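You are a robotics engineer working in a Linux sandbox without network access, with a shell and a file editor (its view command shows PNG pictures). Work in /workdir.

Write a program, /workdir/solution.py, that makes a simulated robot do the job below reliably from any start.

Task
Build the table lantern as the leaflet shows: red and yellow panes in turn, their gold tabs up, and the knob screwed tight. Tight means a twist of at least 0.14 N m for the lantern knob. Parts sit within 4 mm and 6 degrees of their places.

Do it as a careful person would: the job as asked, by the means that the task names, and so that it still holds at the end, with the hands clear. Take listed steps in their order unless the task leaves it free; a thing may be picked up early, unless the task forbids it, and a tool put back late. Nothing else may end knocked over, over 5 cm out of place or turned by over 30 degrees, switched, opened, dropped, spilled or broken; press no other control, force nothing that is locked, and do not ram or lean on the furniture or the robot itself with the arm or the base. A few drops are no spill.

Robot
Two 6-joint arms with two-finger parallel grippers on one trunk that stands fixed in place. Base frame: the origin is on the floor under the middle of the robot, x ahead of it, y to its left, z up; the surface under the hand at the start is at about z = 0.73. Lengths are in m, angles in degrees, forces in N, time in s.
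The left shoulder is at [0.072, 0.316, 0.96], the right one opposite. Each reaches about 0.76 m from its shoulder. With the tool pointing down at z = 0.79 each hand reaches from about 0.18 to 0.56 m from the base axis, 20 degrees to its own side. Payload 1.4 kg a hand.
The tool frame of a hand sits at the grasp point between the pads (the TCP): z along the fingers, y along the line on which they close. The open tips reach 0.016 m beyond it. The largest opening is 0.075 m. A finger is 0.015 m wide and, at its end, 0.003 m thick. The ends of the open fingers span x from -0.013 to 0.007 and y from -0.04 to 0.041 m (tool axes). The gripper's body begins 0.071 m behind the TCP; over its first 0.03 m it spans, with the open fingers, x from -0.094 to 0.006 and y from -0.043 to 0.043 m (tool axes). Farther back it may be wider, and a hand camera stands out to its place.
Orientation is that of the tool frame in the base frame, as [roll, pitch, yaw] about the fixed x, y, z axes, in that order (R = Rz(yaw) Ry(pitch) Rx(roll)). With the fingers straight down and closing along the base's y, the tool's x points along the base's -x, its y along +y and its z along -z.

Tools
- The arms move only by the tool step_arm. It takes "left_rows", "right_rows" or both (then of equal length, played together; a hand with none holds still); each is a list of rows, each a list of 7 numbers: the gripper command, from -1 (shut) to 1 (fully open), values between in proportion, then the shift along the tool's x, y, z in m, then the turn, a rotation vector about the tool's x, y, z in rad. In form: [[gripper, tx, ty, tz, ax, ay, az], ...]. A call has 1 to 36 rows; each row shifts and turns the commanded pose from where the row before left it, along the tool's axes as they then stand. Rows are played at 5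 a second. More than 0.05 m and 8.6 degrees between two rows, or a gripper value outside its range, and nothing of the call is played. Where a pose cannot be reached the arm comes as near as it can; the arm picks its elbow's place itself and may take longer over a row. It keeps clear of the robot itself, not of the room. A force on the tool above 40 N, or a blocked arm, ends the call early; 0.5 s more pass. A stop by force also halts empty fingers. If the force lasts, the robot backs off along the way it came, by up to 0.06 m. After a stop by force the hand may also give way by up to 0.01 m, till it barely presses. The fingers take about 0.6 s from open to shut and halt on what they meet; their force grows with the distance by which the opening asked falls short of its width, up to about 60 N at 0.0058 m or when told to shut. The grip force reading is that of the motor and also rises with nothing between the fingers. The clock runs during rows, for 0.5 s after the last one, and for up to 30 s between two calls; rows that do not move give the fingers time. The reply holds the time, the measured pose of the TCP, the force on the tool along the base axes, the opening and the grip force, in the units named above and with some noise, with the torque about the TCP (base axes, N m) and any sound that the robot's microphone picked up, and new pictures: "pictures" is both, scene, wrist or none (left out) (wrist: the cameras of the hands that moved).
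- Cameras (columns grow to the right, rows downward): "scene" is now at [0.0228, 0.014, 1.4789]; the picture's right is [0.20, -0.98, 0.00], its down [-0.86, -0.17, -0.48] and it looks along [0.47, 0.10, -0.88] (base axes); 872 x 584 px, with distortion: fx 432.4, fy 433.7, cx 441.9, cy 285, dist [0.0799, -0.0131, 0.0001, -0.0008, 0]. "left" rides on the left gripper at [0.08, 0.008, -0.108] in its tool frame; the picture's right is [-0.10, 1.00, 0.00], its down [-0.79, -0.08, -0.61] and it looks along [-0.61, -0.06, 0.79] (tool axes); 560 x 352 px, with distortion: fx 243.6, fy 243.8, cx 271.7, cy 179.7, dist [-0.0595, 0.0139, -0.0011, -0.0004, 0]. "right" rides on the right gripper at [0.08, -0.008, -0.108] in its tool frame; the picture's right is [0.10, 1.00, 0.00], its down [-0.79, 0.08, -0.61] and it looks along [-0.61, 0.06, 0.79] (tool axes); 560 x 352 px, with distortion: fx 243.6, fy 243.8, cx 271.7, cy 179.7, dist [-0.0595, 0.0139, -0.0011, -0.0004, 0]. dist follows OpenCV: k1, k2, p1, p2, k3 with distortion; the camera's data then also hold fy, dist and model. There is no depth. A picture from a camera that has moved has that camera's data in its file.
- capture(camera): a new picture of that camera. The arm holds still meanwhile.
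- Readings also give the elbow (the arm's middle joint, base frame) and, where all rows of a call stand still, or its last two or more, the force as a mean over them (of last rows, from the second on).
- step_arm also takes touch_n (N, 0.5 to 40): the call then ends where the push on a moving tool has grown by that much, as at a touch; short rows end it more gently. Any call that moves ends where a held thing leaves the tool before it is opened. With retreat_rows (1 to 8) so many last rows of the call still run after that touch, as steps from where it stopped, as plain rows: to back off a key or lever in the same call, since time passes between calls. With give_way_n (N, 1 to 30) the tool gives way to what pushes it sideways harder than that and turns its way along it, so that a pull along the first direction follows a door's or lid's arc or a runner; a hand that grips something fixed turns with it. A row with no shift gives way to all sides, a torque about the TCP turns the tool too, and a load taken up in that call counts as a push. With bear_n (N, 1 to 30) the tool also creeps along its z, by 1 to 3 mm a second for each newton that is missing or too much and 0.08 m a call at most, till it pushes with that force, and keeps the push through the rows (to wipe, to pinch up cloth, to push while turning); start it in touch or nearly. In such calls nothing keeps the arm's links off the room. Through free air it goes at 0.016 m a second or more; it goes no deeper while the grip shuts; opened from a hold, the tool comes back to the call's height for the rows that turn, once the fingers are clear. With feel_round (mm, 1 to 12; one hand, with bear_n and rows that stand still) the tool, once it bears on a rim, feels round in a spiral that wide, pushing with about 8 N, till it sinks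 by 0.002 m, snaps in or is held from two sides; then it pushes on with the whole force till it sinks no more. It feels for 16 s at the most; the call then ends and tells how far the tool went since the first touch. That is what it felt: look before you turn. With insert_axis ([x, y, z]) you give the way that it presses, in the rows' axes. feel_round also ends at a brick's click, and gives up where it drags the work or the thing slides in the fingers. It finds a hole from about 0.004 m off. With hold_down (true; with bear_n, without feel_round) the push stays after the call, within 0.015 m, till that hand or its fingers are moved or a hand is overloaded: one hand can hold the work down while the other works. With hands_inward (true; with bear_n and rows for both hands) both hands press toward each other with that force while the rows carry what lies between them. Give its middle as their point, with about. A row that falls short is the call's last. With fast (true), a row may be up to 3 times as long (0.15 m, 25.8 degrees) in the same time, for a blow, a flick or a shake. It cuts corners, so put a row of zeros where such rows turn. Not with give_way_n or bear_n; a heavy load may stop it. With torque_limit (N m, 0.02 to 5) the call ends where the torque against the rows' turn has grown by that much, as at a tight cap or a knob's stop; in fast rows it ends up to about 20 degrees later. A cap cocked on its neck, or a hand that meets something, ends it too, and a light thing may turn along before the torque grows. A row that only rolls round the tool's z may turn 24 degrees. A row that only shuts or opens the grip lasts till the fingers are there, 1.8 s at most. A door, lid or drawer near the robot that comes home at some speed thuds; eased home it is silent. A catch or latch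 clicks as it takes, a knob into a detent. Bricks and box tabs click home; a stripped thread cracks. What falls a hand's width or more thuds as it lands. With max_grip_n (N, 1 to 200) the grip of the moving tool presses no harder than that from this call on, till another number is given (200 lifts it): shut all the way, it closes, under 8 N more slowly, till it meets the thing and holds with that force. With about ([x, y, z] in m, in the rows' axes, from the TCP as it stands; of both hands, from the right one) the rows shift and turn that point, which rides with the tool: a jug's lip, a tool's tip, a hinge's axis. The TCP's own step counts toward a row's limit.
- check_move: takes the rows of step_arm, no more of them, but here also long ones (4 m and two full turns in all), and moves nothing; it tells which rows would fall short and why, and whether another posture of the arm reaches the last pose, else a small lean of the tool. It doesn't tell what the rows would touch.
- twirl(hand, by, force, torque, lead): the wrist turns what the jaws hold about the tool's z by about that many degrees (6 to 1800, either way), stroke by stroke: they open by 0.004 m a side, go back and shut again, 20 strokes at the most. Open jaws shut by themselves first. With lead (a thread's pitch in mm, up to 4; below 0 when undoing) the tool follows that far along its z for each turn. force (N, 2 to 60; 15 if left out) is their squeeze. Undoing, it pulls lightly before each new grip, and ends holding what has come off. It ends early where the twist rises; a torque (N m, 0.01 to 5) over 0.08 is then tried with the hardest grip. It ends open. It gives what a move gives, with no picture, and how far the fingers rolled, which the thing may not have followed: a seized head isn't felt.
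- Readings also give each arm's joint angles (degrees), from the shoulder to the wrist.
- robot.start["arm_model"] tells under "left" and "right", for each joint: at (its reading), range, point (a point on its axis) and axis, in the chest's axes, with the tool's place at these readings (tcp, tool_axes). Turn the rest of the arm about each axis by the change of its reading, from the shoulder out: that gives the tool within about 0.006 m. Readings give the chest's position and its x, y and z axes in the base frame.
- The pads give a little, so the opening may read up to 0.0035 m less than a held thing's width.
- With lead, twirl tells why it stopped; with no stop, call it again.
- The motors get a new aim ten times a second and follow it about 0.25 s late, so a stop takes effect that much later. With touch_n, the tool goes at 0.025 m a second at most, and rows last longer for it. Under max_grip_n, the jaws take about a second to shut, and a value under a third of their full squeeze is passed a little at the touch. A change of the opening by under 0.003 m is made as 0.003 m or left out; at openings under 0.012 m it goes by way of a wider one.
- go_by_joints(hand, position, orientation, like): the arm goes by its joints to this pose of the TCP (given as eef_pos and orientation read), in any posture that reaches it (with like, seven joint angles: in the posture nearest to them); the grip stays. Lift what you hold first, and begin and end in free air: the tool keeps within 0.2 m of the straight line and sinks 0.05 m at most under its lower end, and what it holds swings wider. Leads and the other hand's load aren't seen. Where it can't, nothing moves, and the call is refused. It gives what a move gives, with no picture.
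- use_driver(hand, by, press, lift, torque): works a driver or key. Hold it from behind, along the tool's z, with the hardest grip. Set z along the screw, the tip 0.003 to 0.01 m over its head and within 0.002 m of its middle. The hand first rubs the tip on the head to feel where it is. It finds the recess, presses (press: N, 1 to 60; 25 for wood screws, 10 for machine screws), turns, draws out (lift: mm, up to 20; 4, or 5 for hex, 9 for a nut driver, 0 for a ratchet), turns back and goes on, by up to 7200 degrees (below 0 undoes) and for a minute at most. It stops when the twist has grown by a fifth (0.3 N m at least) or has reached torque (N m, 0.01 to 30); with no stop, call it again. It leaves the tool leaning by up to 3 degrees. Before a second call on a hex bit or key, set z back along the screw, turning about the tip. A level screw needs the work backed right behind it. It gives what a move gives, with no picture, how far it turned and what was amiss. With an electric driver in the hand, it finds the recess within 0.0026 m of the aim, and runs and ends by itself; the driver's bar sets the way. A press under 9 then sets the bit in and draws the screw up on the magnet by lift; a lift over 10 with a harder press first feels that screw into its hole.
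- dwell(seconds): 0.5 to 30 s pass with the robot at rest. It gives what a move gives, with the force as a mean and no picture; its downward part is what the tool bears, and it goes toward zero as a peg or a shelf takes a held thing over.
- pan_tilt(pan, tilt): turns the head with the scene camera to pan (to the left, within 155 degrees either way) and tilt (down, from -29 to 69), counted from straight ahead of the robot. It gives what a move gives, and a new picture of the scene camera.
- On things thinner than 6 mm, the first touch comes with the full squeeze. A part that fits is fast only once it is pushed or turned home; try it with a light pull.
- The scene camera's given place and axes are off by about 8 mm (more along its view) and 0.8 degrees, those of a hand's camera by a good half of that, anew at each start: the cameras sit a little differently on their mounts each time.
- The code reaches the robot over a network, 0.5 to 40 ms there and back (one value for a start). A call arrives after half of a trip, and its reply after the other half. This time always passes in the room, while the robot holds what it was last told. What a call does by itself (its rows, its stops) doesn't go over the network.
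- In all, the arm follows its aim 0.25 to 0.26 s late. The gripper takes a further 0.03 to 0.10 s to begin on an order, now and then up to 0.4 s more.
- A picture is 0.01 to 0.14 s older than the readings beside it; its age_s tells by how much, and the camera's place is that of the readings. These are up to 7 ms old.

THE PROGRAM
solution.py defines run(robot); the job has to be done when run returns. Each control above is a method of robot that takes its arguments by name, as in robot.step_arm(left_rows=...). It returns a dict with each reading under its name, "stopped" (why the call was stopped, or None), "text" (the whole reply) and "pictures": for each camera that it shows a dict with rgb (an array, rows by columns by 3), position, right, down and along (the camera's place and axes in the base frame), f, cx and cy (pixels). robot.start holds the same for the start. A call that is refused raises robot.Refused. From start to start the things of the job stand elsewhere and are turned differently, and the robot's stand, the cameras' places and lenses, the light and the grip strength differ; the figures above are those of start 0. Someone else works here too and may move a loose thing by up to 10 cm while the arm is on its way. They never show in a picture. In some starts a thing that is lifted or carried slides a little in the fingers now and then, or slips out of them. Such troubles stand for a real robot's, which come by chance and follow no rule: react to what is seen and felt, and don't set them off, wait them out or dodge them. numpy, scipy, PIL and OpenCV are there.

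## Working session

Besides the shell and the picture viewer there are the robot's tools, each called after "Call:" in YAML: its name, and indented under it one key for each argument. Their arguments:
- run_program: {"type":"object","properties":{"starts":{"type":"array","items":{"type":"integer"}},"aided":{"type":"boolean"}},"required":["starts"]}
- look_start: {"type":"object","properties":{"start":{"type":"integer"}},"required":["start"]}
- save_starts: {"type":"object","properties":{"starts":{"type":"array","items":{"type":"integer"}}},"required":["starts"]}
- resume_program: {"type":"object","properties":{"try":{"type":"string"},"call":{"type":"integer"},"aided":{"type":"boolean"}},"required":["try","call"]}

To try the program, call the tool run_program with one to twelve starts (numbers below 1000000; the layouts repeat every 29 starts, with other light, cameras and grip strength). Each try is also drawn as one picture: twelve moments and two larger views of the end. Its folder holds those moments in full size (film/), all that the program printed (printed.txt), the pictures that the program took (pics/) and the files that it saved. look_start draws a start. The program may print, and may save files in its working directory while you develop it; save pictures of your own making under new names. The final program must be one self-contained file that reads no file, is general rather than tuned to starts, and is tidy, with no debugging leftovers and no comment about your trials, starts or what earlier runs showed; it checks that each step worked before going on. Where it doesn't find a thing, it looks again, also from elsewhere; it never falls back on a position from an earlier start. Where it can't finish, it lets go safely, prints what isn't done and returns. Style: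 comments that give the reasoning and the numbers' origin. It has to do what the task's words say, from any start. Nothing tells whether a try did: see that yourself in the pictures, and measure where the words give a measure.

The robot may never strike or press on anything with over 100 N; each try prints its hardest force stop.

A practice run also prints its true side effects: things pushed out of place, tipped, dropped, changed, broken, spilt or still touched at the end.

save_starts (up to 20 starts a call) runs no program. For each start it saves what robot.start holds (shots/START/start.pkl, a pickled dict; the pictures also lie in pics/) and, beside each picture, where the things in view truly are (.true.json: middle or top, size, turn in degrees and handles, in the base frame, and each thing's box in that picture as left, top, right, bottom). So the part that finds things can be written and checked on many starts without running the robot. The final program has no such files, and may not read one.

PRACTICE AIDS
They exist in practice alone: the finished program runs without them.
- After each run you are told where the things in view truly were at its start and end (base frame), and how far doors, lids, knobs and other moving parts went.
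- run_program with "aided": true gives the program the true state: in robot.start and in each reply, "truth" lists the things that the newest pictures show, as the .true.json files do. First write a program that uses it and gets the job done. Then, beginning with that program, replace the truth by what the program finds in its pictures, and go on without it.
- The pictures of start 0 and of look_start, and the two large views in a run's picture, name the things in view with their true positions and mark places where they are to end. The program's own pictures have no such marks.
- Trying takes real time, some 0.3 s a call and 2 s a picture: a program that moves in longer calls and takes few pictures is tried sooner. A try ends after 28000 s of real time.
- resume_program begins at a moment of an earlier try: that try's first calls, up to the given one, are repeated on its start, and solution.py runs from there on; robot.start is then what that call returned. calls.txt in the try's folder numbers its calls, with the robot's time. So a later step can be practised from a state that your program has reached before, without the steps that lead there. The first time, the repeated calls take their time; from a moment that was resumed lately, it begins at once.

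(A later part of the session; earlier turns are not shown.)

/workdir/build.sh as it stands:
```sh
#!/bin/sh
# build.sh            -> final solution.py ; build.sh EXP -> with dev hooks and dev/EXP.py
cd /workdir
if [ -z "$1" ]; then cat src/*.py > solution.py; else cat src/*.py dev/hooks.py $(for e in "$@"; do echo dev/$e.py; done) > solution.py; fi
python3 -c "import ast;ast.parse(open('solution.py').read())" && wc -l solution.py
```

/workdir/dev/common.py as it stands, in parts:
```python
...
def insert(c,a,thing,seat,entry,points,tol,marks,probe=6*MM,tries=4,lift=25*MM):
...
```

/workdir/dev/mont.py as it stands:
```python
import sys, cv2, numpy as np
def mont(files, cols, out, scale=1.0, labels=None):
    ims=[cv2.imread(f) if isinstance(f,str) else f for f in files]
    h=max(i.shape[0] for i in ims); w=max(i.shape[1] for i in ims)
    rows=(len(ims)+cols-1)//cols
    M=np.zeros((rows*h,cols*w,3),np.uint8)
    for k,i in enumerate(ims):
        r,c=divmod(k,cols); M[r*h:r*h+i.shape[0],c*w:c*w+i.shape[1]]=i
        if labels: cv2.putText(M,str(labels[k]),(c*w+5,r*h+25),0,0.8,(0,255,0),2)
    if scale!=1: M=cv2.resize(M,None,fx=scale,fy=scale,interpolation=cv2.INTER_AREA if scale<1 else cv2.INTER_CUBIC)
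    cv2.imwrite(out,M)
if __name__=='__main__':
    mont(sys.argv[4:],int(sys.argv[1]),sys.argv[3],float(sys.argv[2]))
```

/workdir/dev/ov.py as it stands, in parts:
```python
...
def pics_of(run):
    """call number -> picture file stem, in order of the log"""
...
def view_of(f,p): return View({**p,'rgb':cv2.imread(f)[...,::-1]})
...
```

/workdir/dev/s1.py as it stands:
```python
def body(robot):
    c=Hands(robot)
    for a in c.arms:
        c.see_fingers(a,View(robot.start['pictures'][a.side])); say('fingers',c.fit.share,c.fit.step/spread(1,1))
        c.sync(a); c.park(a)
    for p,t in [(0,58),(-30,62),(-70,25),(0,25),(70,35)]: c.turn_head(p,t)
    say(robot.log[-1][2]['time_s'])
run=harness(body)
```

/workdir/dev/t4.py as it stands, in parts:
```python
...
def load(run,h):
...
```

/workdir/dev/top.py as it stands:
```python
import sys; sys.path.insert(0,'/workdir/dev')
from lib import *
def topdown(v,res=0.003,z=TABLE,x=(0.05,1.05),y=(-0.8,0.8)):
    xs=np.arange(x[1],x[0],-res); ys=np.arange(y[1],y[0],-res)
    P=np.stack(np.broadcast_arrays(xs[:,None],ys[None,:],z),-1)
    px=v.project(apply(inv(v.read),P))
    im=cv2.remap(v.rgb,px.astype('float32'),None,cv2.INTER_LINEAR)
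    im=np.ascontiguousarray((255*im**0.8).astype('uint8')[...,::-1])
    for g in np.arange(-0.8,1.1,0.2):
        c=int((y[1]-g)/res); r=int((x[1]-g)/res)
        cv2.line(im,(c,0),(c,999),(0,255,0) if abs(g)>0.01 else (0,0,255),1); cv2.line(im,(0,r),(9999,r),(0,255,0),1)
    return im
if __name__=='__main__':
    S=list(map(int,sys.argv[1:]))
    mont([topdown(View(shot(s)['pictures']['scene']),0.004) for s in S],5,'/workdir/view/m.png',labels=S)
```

View /workdir/view/m.png

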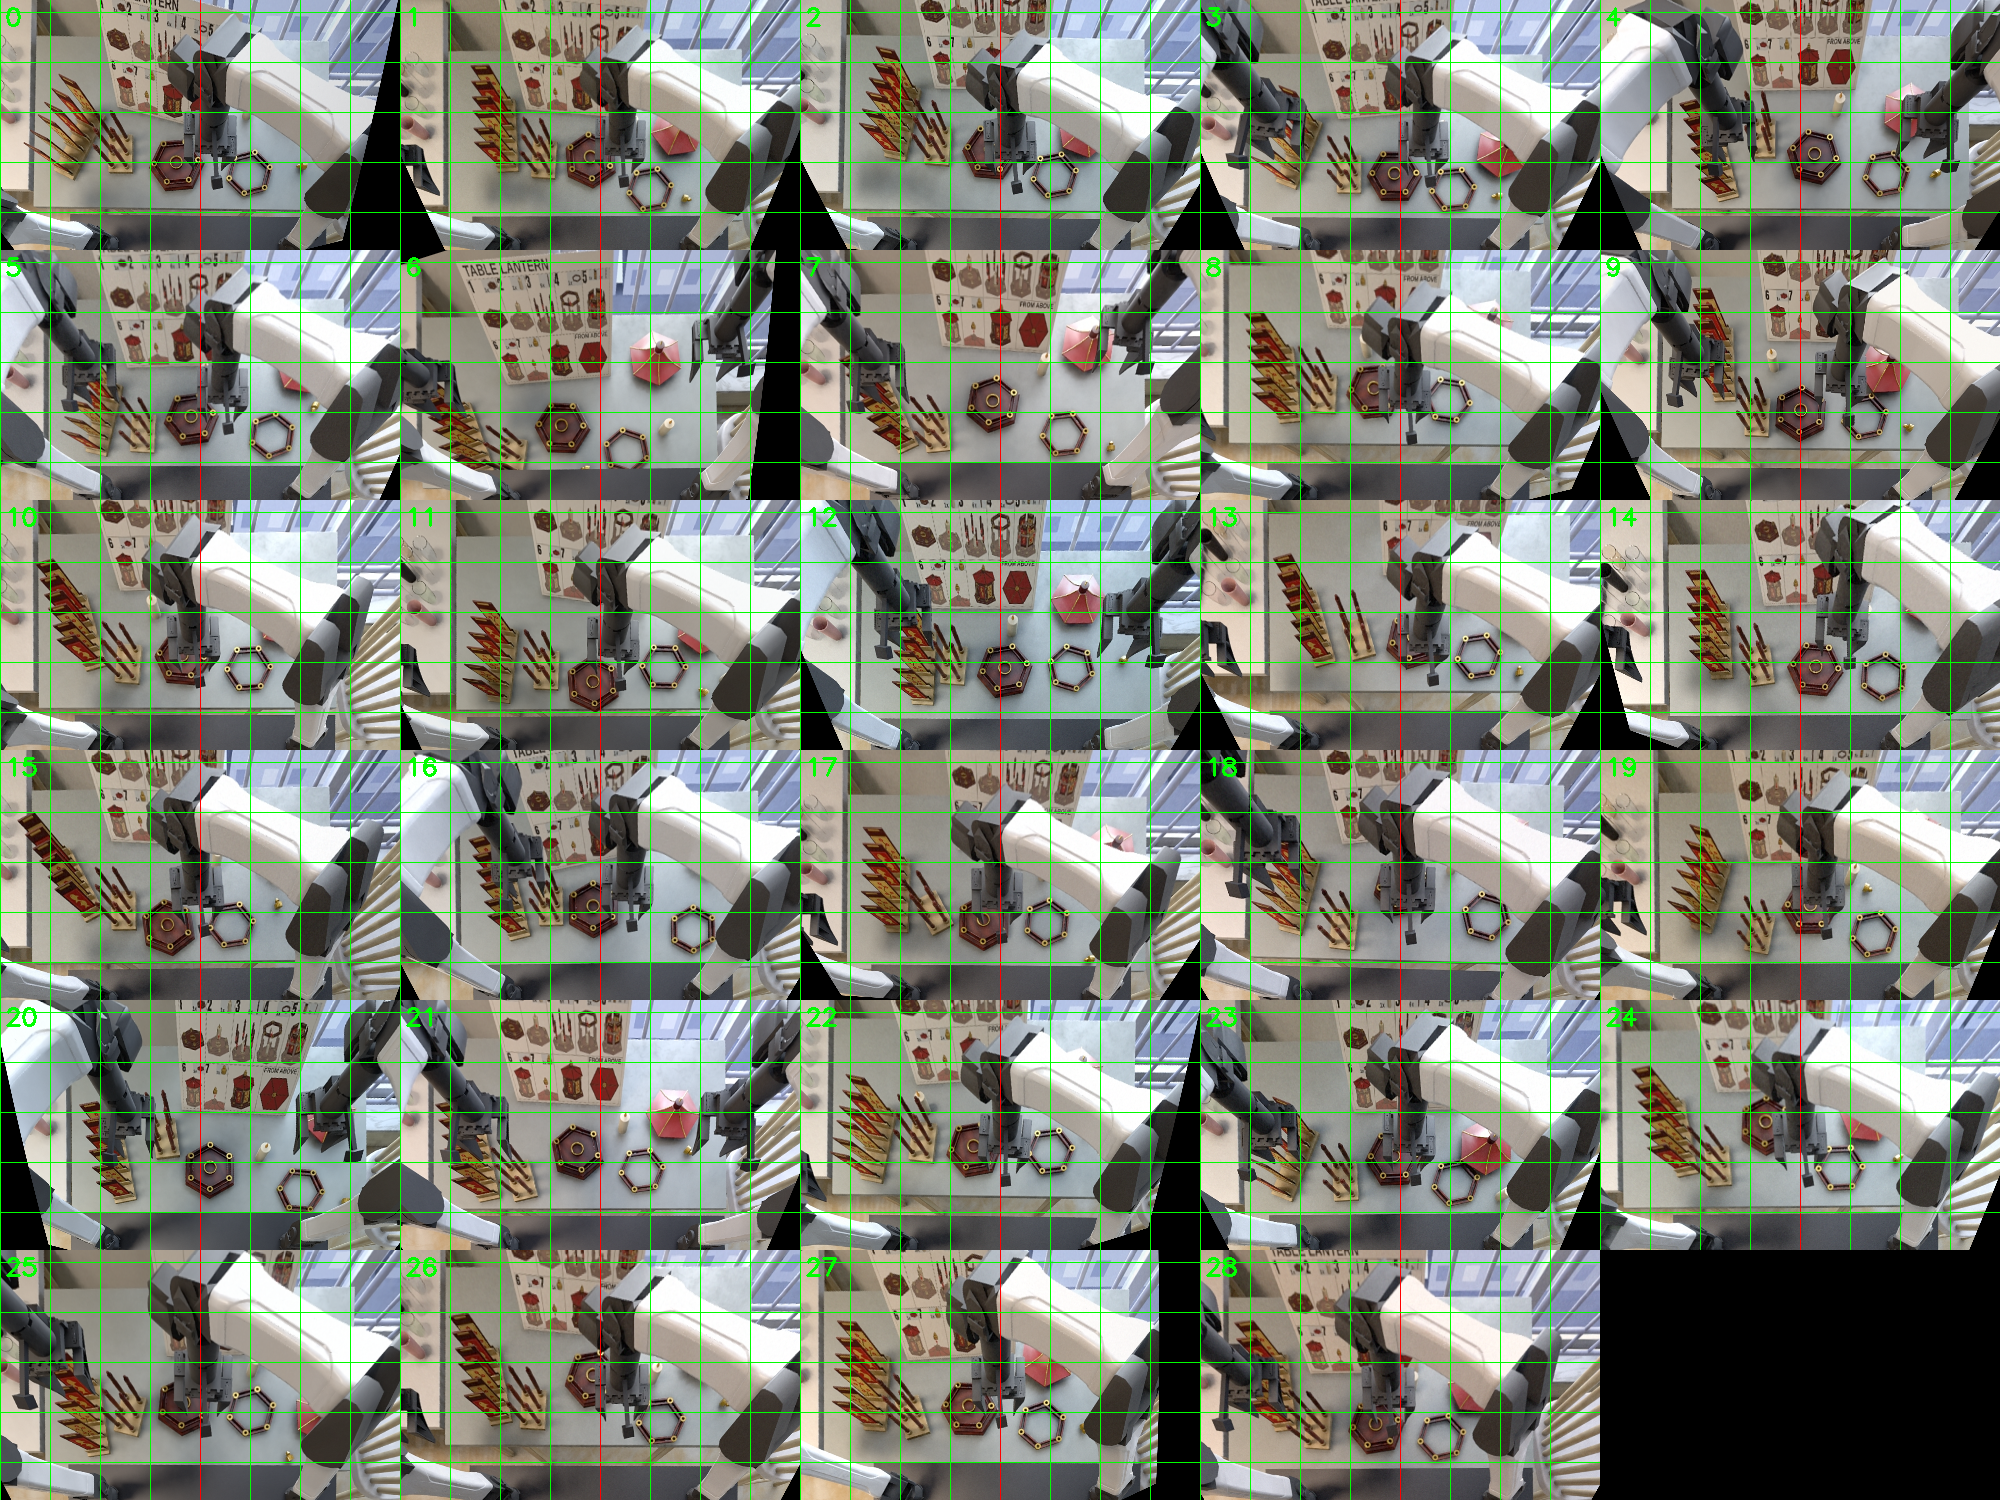

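```bash
cd /workdir; sed -i 's/\[(0,58),(-30,62),(-70,25),(0,25),(70,35)\]: c.turn_head(p,t)/[(0,58),(-30,62),(-70,25),(30,62)]: c.turn_head(p,t)/' dev/s1.py; ./build.sh s1
```

```text
1274 solution.py
```

Call:
run_program:
  starts: [6,7,8,9,10,11,12,13,14,15,16,17]
  aided: true

```text
start 6: the program ran to its end; ended at 16 s after 8 calls; force stops 0; side effects: none; picture: runs/025_start6/film.png
truly, at the start (base frame, m): lantern foot middle [0.354, 0.145, 0.75], turned -93.0 degrees; battery candle middle [0.341, -0.259, 0.777], turned -143.0 degrees; lantern post middle [0.188, 0.377, 0.82], turned 172.0 degrees; lantern post middle [0.242, 0.37, 0.82], turned 172.0 degrees; lantern post middle [0.297, 0.362, 0.82], turned 172.0 degrees; lantern post middle [0.18, 0.324, 0.82], turned 172.0 degrees; lantern post middle [0.235, 0.316, 0.82], turned 172.0 degrees; lantern post middle [0.289, 0.308, 0.82], turned 172.0 degrees; fish pane middle [0.196, 0.467, 0.82], turned -71.0 degrees; blossom pane middle [0.24, 0.483, 0.82], turned -71.0 degrees; fish pane middle [0.335, 0.516, 0.82], turned -71.0 degrees; blossom pane middle [0.29, 0.5, 0.82], turned -71.0 degrees; fish pane middle [0.382, 0.532, 0.82], turned -71.0 degrees; blossom pane middle [0.429, 0.548, 0.82], turned -71.0 degrees; crown frame middle [0.26, -0.11, 0.736], turned -170.0 degrees; lantern roof middle [0.618, -0.225, 0.779], turned 127.0 degrees
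truly, at the end (base frame, m): lantern foot middle [0.354, 0.145, 0.75], turned -93.0 degrees; battery candle middle [0.341, -0.259, 0.777], turned -143.0 degrees; lantern post middle [0.188, 0.377, 0.82], turned 172.0 degrees; lantern post middle [0.242, 0.37, 0.82], turned 172.0 degrees; lantern post middle [0.297, 0.362, 0.82], turned 172.0 degrees; lantern post middle [0.18, 0.324, 0.82], turned 172.0 degrees; lantern post middle [0.235, 0.316, 0.82], turned 172.0 degrees; lantern post middle [0.289, 0.308, 0.82], turned 172.0 degrees; fish pane middle [0.196, 0.467, 0.82], turned -71.0 degrees; blossom pane middle [0.24, 0.483, 0.82], turned -71.0 degrees; fish pane middle [0.335, 0.516, 0.82], turned -71.0 degrees; blossom pane middle [0.29, 0.5, 0.82], turned -71.0 degrees; fish pane middle [0.382, 0.532, 0.82], turned -71.0 degrees; blossom pane middle [0.429, 0.548, 0.82], turned -71.0 degrees; crown frame middle [0.26, -0.11, 0.736], turned -170.0 degrees; lantern roof middle [0.618, -0.225, 0.779], turned 127.0 degrees

start 7: the program ran to its end; ended at 16 s after 8 calls; force stops 0; side effects: none; picture: runs/025_start7/film.png
truly, at the start (base frame, m): lantern foot middle [0.42, 0.028, 0.75], turned -10.0 degrees; battery candle middle [0.555, -0.167, 0.777], turned -110.0 degrees; lantern post middle [0.251, 0.27, 0.82], turned -172.0 degrees; lantern post middle [0.306, 0.275, 0.82], turned -175.0 degrees; lantern post middle [0.361, 0.28, 0.82], turned -175.0 degrees; lantern post middle [0.256, 0.216, 0.82], turned -175.0 degrees; lantern post middle [0.311, 0.221, 0.82], turned -175.0 degrees; lantern post middle [0.366, 0.226, 0.82], turned -175.0 degrees; fish pane middle [0.263, 0.369, 0.82], turned -65.0 degrees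; blossom pane middle [0.305, 0.389, 0.82], turned -65.0 degrees; fish pane middle [0.396, 0.432, 0.82], turned -65.0 degrees; blossom pane middle [0.353, 0.412, 0.82], turned -65.0 degrees; fish pane middle [0.441, 0.453, 0.82], turned -65.0 degrees; blossom pane middle [0.486, 0.474, 0.82], turned -65.0 degrees; crown frame middle [0.304, -0.252, 0.736], turned -84.0 degrees; lantern roof middle [0.643, -0.341, 0.779], turned 171.0 degrees
truly, at the end (base frame, m): lantern foot middle [0.42, 0.028, 0.75], turned -10.0 degrees; battery candle middle [0.555, -0.167, 0.777], turned -110.0 degrees; lantern post middle [0.251, 0.27, 0.82], turned -172.0 degrees; lantern post middle [0.306, 0.275, 0.82], turned -175.0 degrees; lantern post middle [0.361, 0.28, 0.82], turned -175.0 degrees; lantern post middle [0.256, 0.216, 0.82], turned -175.0 degrees; lantern post middle [0.311, 0.221, 0.82], turned -175.0 degrees; lantern post middle [0.366, 0.226, 0.82], turned -175.0 degrees; fish pane middle [0.263, 0.369, 0.82], turned -65.0 degrees; blossom pane middle [0.305, 0.389, 0.82], turned -65.0 degrees; fish pane middle [0.396, 0.432, 0.82], turned -65.0 degrees; blossom pane middle [0.353, 0.412, 0.82], turned -65.0 degrees; fish pane middle [0.441, 0.453, 0.82], turned -65.0 degrees; blossom pane middle [0.486, 0.474, 0.82], turned -65.0 degrees; crown frame middle [0.304, -0.252, 0.736], turned -84.0 degrees; lantern roof middle [0.643, -0.341, 0.779], turned 171.0 degrees

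start 8: the program ran to its end; ended at 18 s after 8 calls; force stops 0; side effects: none; picture: runs/025_start8/film.png
truly, at the start (base frame, m): lantern foot middle [0.47, 0.096, 0.75], turned -83.0 degrees; battery candle middle [0.627, 0.125, 0.777], turned -52.0 degrees; lantern post middle [0.408, 0.322, 0.82], turned 177.0 degrees; lantern post middle [0.463, 0.318, 0.82], turned 177.0 degrees; lantern post middle [0.518, 0.315, 0.82], turned 177.0 degrees; lantern post middle [0.405, 0.268, 0.82], turned 177.0 degrees; lantern post middle [0.46, 0.264, 0.82], turned 177.0 degrees; lantern post middle [0.515, 0.261, 0.82], turned 177.0 degrees; fish pane middle [0.37, 0.425, 0.82], turned -84.0 degrees; blossom pane middle [0.417, 0.43, 0.82], turned -84.0 degrees; fish pane middle [0.517, 0.44, 0.82], turned -84.0 degrees; blossom pane middle [0.47, 0.435, 0.82], turned -84.0 degrees; fish pane middle [0.566, 0.445, 0.82], turned -84.0 degrees; blossom pane middle [0.616, 0.45, 0.82], turned -84.0 degrees; crown frame middle [0.443, -0.195, 0.736], turned -98.0 degrees; lantern roof middle [0.716, -0.336, 0.779], turned -138.0 degrees
truly, at the end (base frame, m): lantern foot middle [0.47, 0.096, 0.75], turned -83.0 degrees; battery candle middle [0.627, 0.125, 0.777], turned -52.0 degrees; lantern post middle [0.408, 0.322, 0.82], turned 177.0 degrees; lantern post middle [0.463, 0.318, 0.82], turned 177.0 degrees; lantern post middle [0.518, 0.315, 0.82], turned 177.0 degrees; lantern post middle [0.405, 0.268, 0.82], turned 177.0 degrees; lantern post middle [0.46, 0.264, 0.82], turned 177.0 degrees; lantern post middle [0.515, 0.261, 0.82], turned 177.0 degrees; fish pane middle [0.37, 0.425, 0.82], turned -84.0 degrees; blossom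 pane middle [0.417, 0.43, 0.82], turned -84.0 degrees; fish pane middle [0.517, 0.44, 0.82], turned -84.0 degrees; blossom pane middle [0.47, 0.435, 0.82], turned -84.0 degrees; fish pane middle [0.566, 0.445, 0.82], turned -84.0 degrees; blossom pane middle [0.616, 0.45, 0.82], turned -84.0 degrees; crown frame middle [0.443, -0.195, 0.736], turned -98.0 degrees; lantern roof middle [0.716, -0.336, 0.779], turned -138.0 degrees

start 9: the program ran to its end; ended at 18 s after 8 calls; force stops 0; side effects: none; picture: runs/025_start9/film.png
truly, at the start (base frame, m): lantern foot middle [0.406, 0.008, 0.75], turned 177.0 degrees; battery candle middle [0.595, 0.115, 0.777], turned -77.0 degrees; lantern post middle [0.335, 0.208, 0.82], turned 178.0 degrees; lantern post middle [0.39, 0.206, 0.82], turned 178.0 degrees; lantern post middle [0.445, 0.204, 0.82], turned 178.0 degrees; lantern post middle [0.333, 0.154, 0.82], turned 178.0 degrees; lantern post middle [0.388, 0.152, 0.82], turned 178.0 degrees; lantern post middle [0.443, 0.15, 0.82], turned 178.0 degrees; fish pane middle [0.476, 0.312, 0.82], turned -87.0 degrees; blossom pane middle [0.523, 0.314, 0.82], turned -87.0 degrees; fish pane middle [0.623, 0.318, 0.82], turned -87.0 degrees; blossom pane middle [0.576, 0.316, 0.82], turned -87.0 degrees; fish pane middle [0.673, 0.32, 0.82], turned -87.0 degrees; blossom pane middle [0.723, 0.323, 0.82], turned -87.0 degrees; crown frame middle [0.396, -0.248, 0.736], turned -77.0 degrees; lantern roof middle [0.58, -0.323, 0.779], turned -87.0 degrees
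truly, at the end (base frame, m): lantern foot middle [0.406, 0.008, 0.75], turned 177.0 degrees; battery candle middle [0.595, 0.115, 0.777], turned -77.0 degrees; lantern post middle [0.335, 0.208, 0.82], turned 178.0 degrees; lantern post middle [0.39, 0.206, 0.82], turned 178.0 degrees; lantern post middle [0.445, 0.204, 0.82], turned 178.0 degrees; lantern post middle [0.333, 0.154, 0.82], turned 178.0 degrees; lantern post middle [0.388, 0.152, 0.82], turned 178.0 degrees; lantern post middle [0.443, 0.15, 0.82], turned 178.0 degrees; fish pane middle [0.476, 0.312, 0.82], turned -87.0 degrees; blossom pane middle [0.523, 0.314, 0.82], turned -87.0 degrees; fish pane middle [0.623, 0.318, 0.82], turned -87.0 degrees; blossom pane middle [0.576, 0.316, 0.82], turned -87.0 degrees; fish pane middle [0.673, 0.32, 0.82], turned -87.0 degrees; blossom pane middle [0.723, 0.323, 0.82], turned -87.0 degrees; crown frame middle [0.396, -0.248, 0.736], turned -77.0 degrees; lantern roof middle [0.58, -0.323, 0.779], turned -87.0 degrees

start 10: the program ran to its end; ended at 19 s after 8 calls; force stops 0; side effects: none; picture: runs/025_start10/film.png
truly, at the start (base frame, m): lantern foot middle [0.411, 0.085, 0.75], turned -95.0 degrees; battery candle middle [0.593, 0.191, 0.777], turned -85.0 degrees; lantern post middle [0.338, 0.33, 0.82], turned 175.0 degrees; lantern post middle [0.393, 0.325, 0.82], turned 175.0 degrees; lantern post middle [0.448, 0.321, 0.82], turned 175.0 degrees; lantern post middle [0.334, 0.276, 0.82], turned 175.0 degrees; lantern post middle [0.388, 0.272, 0.82], turned 175.0 degrees; lantern post middle [0.443, 0.267, 0.82], turned 175.0 degrees; fish pane middle [0.396, 0.434, 0.82], turned -74.0 degrees;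 blossom pane middle [0.441, 0.447, 0.82], turned -74.0 degrees; fish pane middle [0.538, 0.474, 0.82], turned -74.0 degrees; blossom pane middle [0.492, 0.461, 0.82], turned -74.0 degrees; fish pane middle [0.586, 0.487, 0.82], turned -74.0 degrees; blossom pane middle [0.634, 0.501, 0.82], turned -74.0 degrees; crown frame middle [0.375, -0.177, 0.736], turned -87.0 degrees; lantern roof middle [0.556, -0.308, 0.779], turned -106.0 degrees
truly, at the end (base frame, m): lantern foot middle [0.411, 0.085, 0.75], turned -95.0 degrees; battery candle middle [0.593, 0.191, 0.777], turned -85.0 degrees; lantern post middle [0.338, 0.33, 0.82], turned 175.0 degrees; lantern post middle [0.393, 0.325, 0.82], turned 175.0 degrees; lantern post middle [0.448, 0.321, 0.82], turned 175.0 degrees; lantern post middle [0.334, 0.276, 0.82], turned 175.0 degrees; lantern post middle [0.388, 0.272, 0.82], turned 175.0 degrees; lantern post middle [0.443, 0.267, 0.82], turned 175.0 degrees; fish pane middle [0.396, 0.434, 0.82], turned -74.0 degrees; blossom pane middle [0.441, 0.447, 0.82], turned -74.0 degrees; fish pane middle [0.538, 0.474, 0.82], turned -74.0 degrees; blossom pane middle [0.492, 0.461, 0.82], turned -74.0 degrees; fish pane middle [0.586, 0.487, 0.82], turned -74.0 degrees; blossom pane middle [0.634, 0.501, 0.82], turned -74.0 degrees; crown frame middle [0.375, -0.177, 0.736], turned -87.0 degrees; lantern roof middle [0.556, -0.308, 0.779], turned -106.0 degrees

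start 11: the program ran to its end; ended at 17 s after 8 calls; force stops 0; side effects: none; picture: runs/025_start11/film.png
truly, at the start (base frame, m): lantern foot middle [0.316, 0.022, 0.75], turned -176.0 degrees; battery candle middle [0.332, -0.5, 0.777], turned -171.0 degrees; lantern post middle [0.317, 0.233, 0.82], turned 177.0 degrees; lantern post middle [0.372, 0.231, 0.82], turned 177.0 degrees; lantern post middle [0.427, 0.228, 0.82], turned 177.0 degrees; lantern post middle [0.315, 0.179, 0.82], turned 177.0 degrees; lantern post middle [0.37, 0.177, 0.82], turned 177.0 degrees; lantern post middle [0.425, 0.174, 0.82], turned 177.0 degrees; fish pane middle [0.268, 0.391, 0.82], turned -97.0 degrees; blossom pane middle [0.315, 0.385, 0.82], turned -97.0 degrees; fish pane middle [0.415, 0.372, 0.82], turned -97.0 degrees; blossom pane middle [0.368, 0.378, 0.82], turned -97.0 degrees; fish pane middle [0.464, 0.366, 0.82], turned -97.0 degrees; blossom pane middle [0.514, 0.359, 0.82], turned -97.0 degrees; crown frame middle [0.385, -0.258, 0.736], turned -92.0 degrees; lantern roof middle [0.532, -0.406, 0.779], turned -66.0 degrees
truly, at the end (base frame, m): lantern foot middle [0.316, 0.022, 0.75], turned -176.0 degrees; battery candle middle [0.332, -0.5, 0.777], turned -171.0 degrees; lantern post middle [0.317, 0.233, 0.82], turned 177.0 degrees; lantern post middle [0.372, 0.231, 0.82], turned 177.0 degrees; lantern post middle [0.427, 0.228, 0.82], turned 177.0 degrees; lantern post middle [0.315, 0.179, 0.82], turned 177.0 degrees; lantern post middle [0.37, 0.177, 0.82], turned 177.0 degrees; lantern post middle [0.425, 0.174, 0.82], turned 177.0 degrees; fish pane middle [0.268, 0.391, 0.82], turned -97.0 degrees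; blossom pane middle [0.315, 0.385, 0.82], turned -97.0 degrees; fish pane middle [0.415, 0.372, 0.82], turned -97.0 degrees; blossom pane middle [0.368, 0.378, 0.82], turned -97.0 degrees; fish pane middle [0.464, 0.366, 0.82], turned -97.0 degrees; blossom pane middle [0.514, 0.359, 0.82], turned -97.0 degrees; crown frame middle [0.385, -0.258, 0.736], turned -92.0 degrees; lantern roof middle [0.532, -0.406, 0.779], turned -66.0 degrees

start 12: the program ran to its end; ended at 15 s after 8 calls; force stops 0; side effects: none; picture: runs/025_start12/film.png
truly, at the start (base frame, m): lantern foot middle [0.378, -0.012, 0.75], turned -80.0 degrees; battery candle middle [0.537, -0.04, 0.777], turned 16.0 degrees; lantern post middle [0.346, 0.22, 0.82], turned 175.0 degrees; lantern post middle [0.401, 0.216, 0.82], turned 175.0 degrees; lantern post middle [0.456, 0.211, 0.82], turned 175.0 degrees; lantern post middle [0.342, 0.166, 0.82], turned 175.0 degrees; lantern post middle [0.397, 0.162, 0.82], turned 175.0 degrees; lantern post middle [0.451, 0.157, 0.82], turned 175.0 degrees; fish pane middle [0.266, 0.312, 0.82], turned -92.0 degrees; blossom pane middle [0.312, 0.31, 0.82], turned -92.0 degrees; fish pane middle [0.412, 0.306, 0.82], turned -92.0 degrees; blossom pane middle [0.365, 0.308, 0.82], turned -92.0 degrees; fish pane middle [0.462, 0.304, 0.82], turned -92.0 degrees; blossom pane middle [0.512, 0.303, 0.82], turned -92.0 degrees; crown frame middle [0.391, -0.275, 0.736], turned -107.0 degrees; lantern roof middle [0.65, -0.296, 0.779], turned -89.0 degrees
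truly, at the end (base frame, m): lantern foot middle [0.378, -0.012, 0.75], turned -80.0 degrees; battery candle middle [0.537, -0.04, 0.777], turned 16.0 degrees; lantern post middle [0.346, 0.22, 0.82], turned 175.0 degrees; lantern post middle [0.401, 0.216, 0.82], turned 175.0 degrees; lantern post middle [0.456, 0.211, 0.82], turned 175.0 degrees; lantern post middle [0.342, 0.166, 0.82], turned 175.0 degrees; lantern post middle [0.397, 0.162, 0.82], turned 175.0 degrees; lantern post middle [0.451, 0.157, 0.82], turned 175.0 degrees; fish pane middle [0.266, 0.312, 0.82], turned -92.0 degrees; blossom pane middle [0.312, 0.31, 0.82], turned -92.0 degrees; fish pane middle [0.412, 0.306, 0.82], turned -92.0 degrees; blossom pane middle [0.365, 0.308, 0.82], turned -92.0 degrees; fish pane middle [0.462, 0.304, 0.82], turned -92.0 degrees; blossom pane middle [0.512, 0.303, 0.82], turned -92.0 degrees; crown frame middle [0.391, -0.275, 0.736], turned -107.0 degrees; lantern roof middle [0.65, -0.296, 0.779], turned -89.0 degrees

start 13: the program ran to its end; ended at 17 s after 8 calls; force stops 0; side effects: none; picture: runs/025_start13/film.png
truly, at the start (base frame, m): lantern foot middle [0.464, -0.053, 0.75], turned 167.0 degrees; battery candle middle [0.622, -0.254, 0.777], turned 70.0 degrees; lantern post middle [0.41, 0.171, 0.82], turned -164.0 degrees; lantern post middle [0.463, 0.186, 0.82], turned -164.0 degrees; lantern post middle [0.516, 0.201, 0.82], turned -164.0 degrees; lantern post middle [0.424, 0.119, 0.82], turned -164.0 degrees; lantern post middle [0.477, 0.134, 0.82], turned -164.0 degrees; lantern post middle [0.53, 0.149, 0.82], turned -164.0 degrees; fish pane middle [0.392, 0.299, 0.82], turned -75.0 degrees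; blossom pane middle [0.437, 0.311, 0.82], turned -75.0 degrees; fish pane middle [0.534, 0.338, 0.82], turned -75.0 degrees; blossom pane middle [0.488, 0.325, 0.82], turned -75.0 degrees; fish pane middle [0.582, 0.351, 0.82], turned -75.0 degrees; blossom pane middle [0.63, 0.364, 0.82], turned -75.0 degrees; crown frame middle [0.406, -0.311, 0.736], turned -81.0 degrees; lantern roof middle [0.568, -0.478, 0.779], turned -111.0 degrees
truly, at the end (base frame, m): lantern foot middle [0.464, -0.053, 0.75], turned 167.0 degrees; battery candle middle [0.622, -0.254, 0.777], turned 70.0 degrees; lantern post middle [0.41, 0.171, 0.82], turned -164.0 degrees; lantern post middle [0.463, 0.186, 0.82], turned -164.0 degrees; lantern post middle [0.516, 0.201, 0.82], turned -164.0 degrees; lantern post middle [0.424, 0.119, 0.82], turned -164.0 degrees; lantern post middle [0.477, 0.134, 0.82], turned -164.0 degrees; lantern post middle [0.53, 0.149, 0.82], turned -164.0 degrees; fish pane middle [0.392, 0.299, 0.82], turned -75.0 degrees; blossom pane middle [0.437, 0.311, 0.82], turned -75.0 degrees; fish pane middle [0.534, 0.338, 0.82], turned -75.0 degrees; blossom pane middle [0.488, 0.325, 0.82], turned -75.0 degrees; fish pane middle [0.582, 0.351, 0.82], turned -75.0 degrees; blossom pane middle [0.63, 0.364, 0.82], turned -75.0 degrees; crown frame middle [0.406, -0.311, 0.736], turned -81.0 degrees; lantern roof middle [0.568, -0.478, 0.779], turned -111.0 degrees

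start 14: the program ran to its end; ended at 17 s after 8 calls; force stops 0; side effects: none; picture: runs/025_start14/film.png
truly, at the start (base frame, m): lantern foot middle [0.366, -0.061, 0.75], turned -96.0 degrees; battery candle middle [0.553, -0.243, 0.777], turned -120.0 degrees; lantern post middle [0.325, 0.174, 0.82], turned -173.0 degrees; lantern post middle [0.379, 0.181, 0.82], turned -173.0 degrees; lantern post middle [0.434, 0.188, 0.82], turned -173.0 degrees; lantern post middle [0.332, 0.12, 0.82], turned -173.0 degrees; lantern post middle [0.386, 0.127, 0.82], turned -173.0 degrees; lantern post middle [0.441, 0.135, 0.82], turned -173.0 degrees; fish pane middle [0.355, 0.305, 0.82], turned -88.0 degrees; blossom pane middle [0.403, 0.307, 0.82], turned -88.0 degrees; fish pane middle [0.502, 0.312, 0.82], turned -88.0 degrees; blossom pane middle [0.455, 0.31, 0.82], turned -88.0 degrees; fish pane middle [0.552, 0.314, 0.82], turned -88.0 degrees; blossom pane middle [0.602, 0.316, 0.82], turned -88.0 degrees; crown frame middle [0.339, -0.329, 0.736], turned -64.0 degrees; lantern roof middle [0.631, -0.5, 0.779], turned 120.0 degrees
truly, at the end (base frame, m): lantern foot middle [0.366, -0.061, 0.75], turned -96.0 degrees; battery candle middle [0.553, -0.243, 0.777], turned -120.0 degrees; lantern post middle [0.325, 0.174, 0.82], turned -173.0 degrees; lantern post middle [0.379, 0.181, 0.82], turned -173.0 degrees; lantern post middle [0.434, 0.188, 0.82], turned -173.0 degrees; lantern post middle [0.332, 0.12, 0.82], turned -173.0 degrees; lantern post middle [0.386, 0.127, 0.82], turned -173.0 degrees; lantern post middle [0.441, 0.135, 0.82], turned -173.0 degrees; fish pane middle [0.355, 0.305, 0.82], turned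 -88.0 degrees; blossom pane middle [0.403, 0.307, 0.82], turned -88.0 degrees; fish pane middle [0.502, 0.312, 0.82], turned -88.0 degrees; blossom pane middle [0.455, 0.31, 0.82], turned -88.0 degrees; fish pane middle [0.552, 0.314, 0.82], turned -88.0 degrees; blossom pane middle [0.602, 0.316, 0.82], turned -88.0 degrees; crown frame middle [0.339, -0.329, 0.736], turned -64.0 degrees; lantern roof middle [0.631, -0.5, 0.779], turned 120.0 degrees

start 15: the program ran to its end; ended at 18 s after 8 calls; force stops 0; side effects: none; picture: runs/025_start15/film.png
truly, at the start (base frame, m): lantern foot middle [0.352, 0.12, 0.75], turned -173.0 degrees; battery candle middle [0.601, -0.071, 0.777], turned 124.0 degrees; lantern post middle [0.365, 0.322, 0.82], turned 180.0 degrees; lantern post middle [0.42, 0.322, 0.82], turned 180.0 degrees; lantern post middle [0.475, 0.322, 0.82], turned 180.0 degrees; lantern post middle [0.365, 0.268, 0.82], turned 180.0 degrees; lantern post middle [0.42, 0.268, 0.82], turned 180.0 degrees; lantern post middle [0.475, 0.268, 0.82], turned 180.0 degrees; fish pane middle [0.416, 0.42, 0.82], turned -62.0 degrees; blossom pane middle [0.458, 0.442, 0.82], turned -62.0 degrees; fish pane middle [0.546, 0.489, 0.82], turned -62.0 degrees; blossom pane middle [0.505, 0.467, 0.82], turned -62.0 degrees; fish pane middle [0.59, 0.512, 0.82], turned -62.0 degrees; blossom pane middle [0.635, 0.536, 0.82], turned -62.0 degrees; crown frame middle [0.362, -0.128, 0.736], turned -82.0 degrees; lantern roof middle [0.632, -0.327, 0.779], turned 109.0 degrees
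truly, at the end (base frame, m): lantern foot middle [0.352, 0.12, 0.75], turned -173.0 degrees; battery candle middle [0.601, -0.071, 0.777], turned 124.0 degrees; lantern post middle [0.365, 0.322, 0.82], turned 180.0 degrees; lantern post middle [0.42, 0.322, 0.82], turned 180.0 degrees; lantern post middle [0.475, 0.322, 0.82], turned 180.0 degrees; lantern post middle [0.365, 0.268, 0.82], turned 180.0 degrees; lantern post middle [0.42, 0.268, 0.82], turned 180.0 degrees; lantern post middle [0.475, 0.268, 0.82], turned 180.0 degrees; fish pane middle [0.416, 0.42, 0.82], turned -62.0 degrees; blossom pane middle [0.458, 0.442, 0.82], turned -62.0 degrees; fish pane middle [0.546, 0.489, 0.82], turned -62.0 degrees; blossom pane middle [0.505, 0.467, 0.82], turned -62.0 degrees; fish pane middle [0.59, 0.512, 0.82], turned -62.0 degrees; blossom pane middle [0.635, 0.536, 0.82], turned -62.0 degrees; crown frame middle [0.362, -0.128, 0.736], turned -82.0 degrees; lantern roof middle [0.632, -0.327, 0.779], turned 109.0 degrees

start 16: the program ran to its end; ended at 18 s after 8 calls; force stops 0; side effects: none; picture: runs/025_start16/film.png
truly, at the start (base frame, m): lantern foot middle [0.403, 0.031, 0.75], turned 179.0 degrees; battery candle middle [0.496, -0.143, 0.777], turned -94.0 degrees; lantern post middle [0.362, 0.226, 0.82], turned -180.0 degrees; lantern post middle [0.417, 0.226, 0.82], turned -180.0 degrees; lantern post middle [0.472, 0.226, 0.82], turned -180.0 degrees; lantern post middle [0.362, 0.172, 0.82], turned -180.0 degrees; lantern post middle [0.417, 0.172, 0.82], turned -180.0 degrees; lantern post middle [0.472, 0.172, 0.82], turned -180.0 degrees; fish pane middle [0.314, 0.329, 0.82], turned -77.0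 degrees; blossom pane middle [0.36, 0.34, 0.82], turned -77.0 degrees; fish pane middle [0.457, 0.363, 0.82], turned -77.0 degrees; blossom pane middle [0.411, 0.352, 0.82], turned -77.0 degrees; fish pane middle [0.506, 0.375, 0.82], turned -77.0 degrees; blossom pane middle [0.554, 0.387, 0.82], turned -77.0 degrees; crown frame middle [0.32, -0.362, 0.736], turned -180.0 degrees; lantern roof middle [0.627, -0.431, 0.779], turned 1.0 degrees
truly, at the end (base frame, m): lantern foot middle [0.403, 0.031, 0.75], turned 179.0 degrees; battery candle middle [0.496, -0.143, 0.777], turned -94.0 degrees; lantern post middle [0.362, 0.226, 0.82], turned -180.0 degrees; lantern post middle [0.417, 0.226, 0.82], turned -180.0 degrees; lantern post middle [0.472, 0.226, 0.82], turned -180.0 degrees; lantern post middle [0.362, 0.172, 0.82], turned -180.0 degrees; lantern post middle [0.417, 0.172, 0.82], turned -180.0 degrees; lantern post middle [0.472, 0.172, 0.82], turned -180.0 degrees; fish pane middle [0.314, 0.329, 0.82], turned -77.0 degrees; blossom pane middle [0.36, 0.34, 0.82], turned -77.0 degrees; fish pane middle [0.457, 0.363, 0.82], turned -77.0 degrees; blossom pane middle [0.411, 0.352, 0.82], turned -77.0 degrees; fish pane middle [0.506, 0.375, 0.82], turned -77.0 degrees; blossom pane middle [0.554, 0.387, 0.82], turned -77.0 degrees; crown frame middle [0.32, -0.362, 0.736], turned -180.0 degrees; lantern roof middle [0.627, -0.431, 0.779], turned 1.0 degrees

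start 17: the program ran to its end; ended at 18 s after 8 calls; force stops 0; side effects: none; picture: runs/025_start17/film.png
truly, at the start (base frame, m): lantern foot middle [0.357, 0.07, 0.75], turned 0.0 degrees; battery candle middle [0.544, -0.163, 0.777], turned -59.0 degrees; lantern post middle [0.329, 0.263, 0.82], turned -151.0 degrees; lantern post middle [0.378, 0.289, 0.82], turned -151.0 degrees; lantern post middle [0.426, 0.316, 0.82], turned -151.0 degrees; lantern post middle [0.355, 0.216, 0.82], turned -151.0 degrees; lantern post middle [0.404, 0.242, 0.82], turned -151.0 degrees; lantern post middle [0.452, 0.269, 0.82], turned -151.0 degrees; fish pane middle [0.336, 0.412, 0.82], turned -91.0 degrees; blossom pane middle [0.383, 0.411, 0.82], turned -91.0 degrees; fish pane middle [0.483, 0.409, 0.82], turned -91.0 degrees; blossom pane middle [0.436, 0.41, 0.82], turned -91.0 degrees; fish pane middle [0.533, 0.407, 0.82], turned -91.0 degrees; blossom pane middle [0.583, 0.406, 0.82], turned -91.0 degrees; crown frame middle [0.361, -0.18, 0.736], turned 114.0 degrees; lantern roof middle [0.624, -0.417, 0.779], turned -111.0 degrees
truly, at the end (base frame, m): lantern foot middle [0.357, 0.07, 0.75], turned 0.0 degrees; battery candle middle [0.544, -0.163, 0.777], turned -59.0 degrees; lantern post middle [0.329, 0.263, 0.82], turned -151.0 degrees; lantern post middle [0.378, 0.289, 0.82], turned -151.0 degrees; lantern post middle [0.426, 0.316, 0.82], turned -151.0 degrees; lantern post middle [0.355, 0.216, 0.82], turned -151.0 degrees; lantern post middle [0.404, 0.242, 0.82], turned -151.0 degrees; lantern post middle [0.452, 0.269, 0.82], turned -151.0 degrees; fish pane middle [0.336, 0.412, 0.82], turned -91.0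 degrees; blossom pane middle [0.383, 0.411, 0.82], turned -91.0 degrees; fish pane middle [0.483, 0.409, 0.82], turned -91.0 degrees; blossom pane middle [0.436, 0.41, 0.82], turned -91.0 degrees; fish pane middle [0.533, 0.407, 0.82], turned -91.0 degrees; blossom pane middle [0.583, 0.406, 0.82], turned -91.0 degrees; crown frame middle [0.361, -0.18, 0.736], turned 114.0 degrees; lantern roof middle [0.624, -0.417, 0.779], turned -111.0 degrees
```

```bash
cd /workdir; ls -la --time-style=full-iso runs/025*/dev.txt | awk '{print $7,$9}'; tail -qn 1 runs/025*/dev.txt | tr '\n' ' '
```

```text
13:58:22.251699204 runs/025_start10/dev.txt
13:58:20.839699153 runs/025_start11/dev.txt
13:58:06.231698619 runs/025_start12/dev.txt
13:58:21.994053580 runs/025_start13/dev.txt
13:58:20.165421869 runs/025_start14/dev.txt
13:58:34.467699651 runs/025_start15/dev.txt
13:58:06.479698628 runs/025_start16/dev.txt
13:58:35.847699701 runs/025_start17/dev.txt
13:58:05.711698600 runs/025_start6/dev.txt
13:58:35.507699689 runs/025_start7/dev.txt
13:58:33.343699610 runs/025_start8/dev.txt
13:58:06.915698644 runs/025_start9/dev.txt
[8] END real 14 s, cpu 1 s [8] END real 13 s, cpu 1 s [8] END real 12 s, cpu 1 s [8] END real 13 s, cpu 1 s [8] END real 14 s, cpu 1 s [8] END real 13 s, cpu 1 s [8] END real 13 s, cpu 1 s [8] END real 14 s, cpu 1 s [8] END real 12 s, cpu 1 s [8] END real 13 s, cpu 1 s [8] END real 14 s, cpu 1 s [8] END real 13 s, cpu 1 s 
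```

```bash
cd /workdir
cat > dev/surv.py <<'E'
import sys; sys.path.insert(0,'/workdir/dev')
from lib import *
from ov import pics_of, view_of
from top import topdown
def survey(s):
    run=sorted(glob.glob(f'/workdir/runs/02[4-6]_start{s}'))[0]; P=pics_of(run); log=pickle.load(open(run+'/log.pkl','rb'))
    out={}
    for name,kw,r in log[1:]:
        if name=='pan_tilt': out[(kw['pan'],kw['tilt'])]=(view_of(*P[r['_n']]),r)
    return out,log
if __name__=='__main__':
    S=range(18)
    mont([topdown(survey(s)[0][0,58][0],0.0032,x=(0.1,0.95),y=(-0.75,0.75)) for s in S],4,'/workdir/view/m.png',labels=S)
E
python3 dev/surv.py
```

```text
(no output)
```

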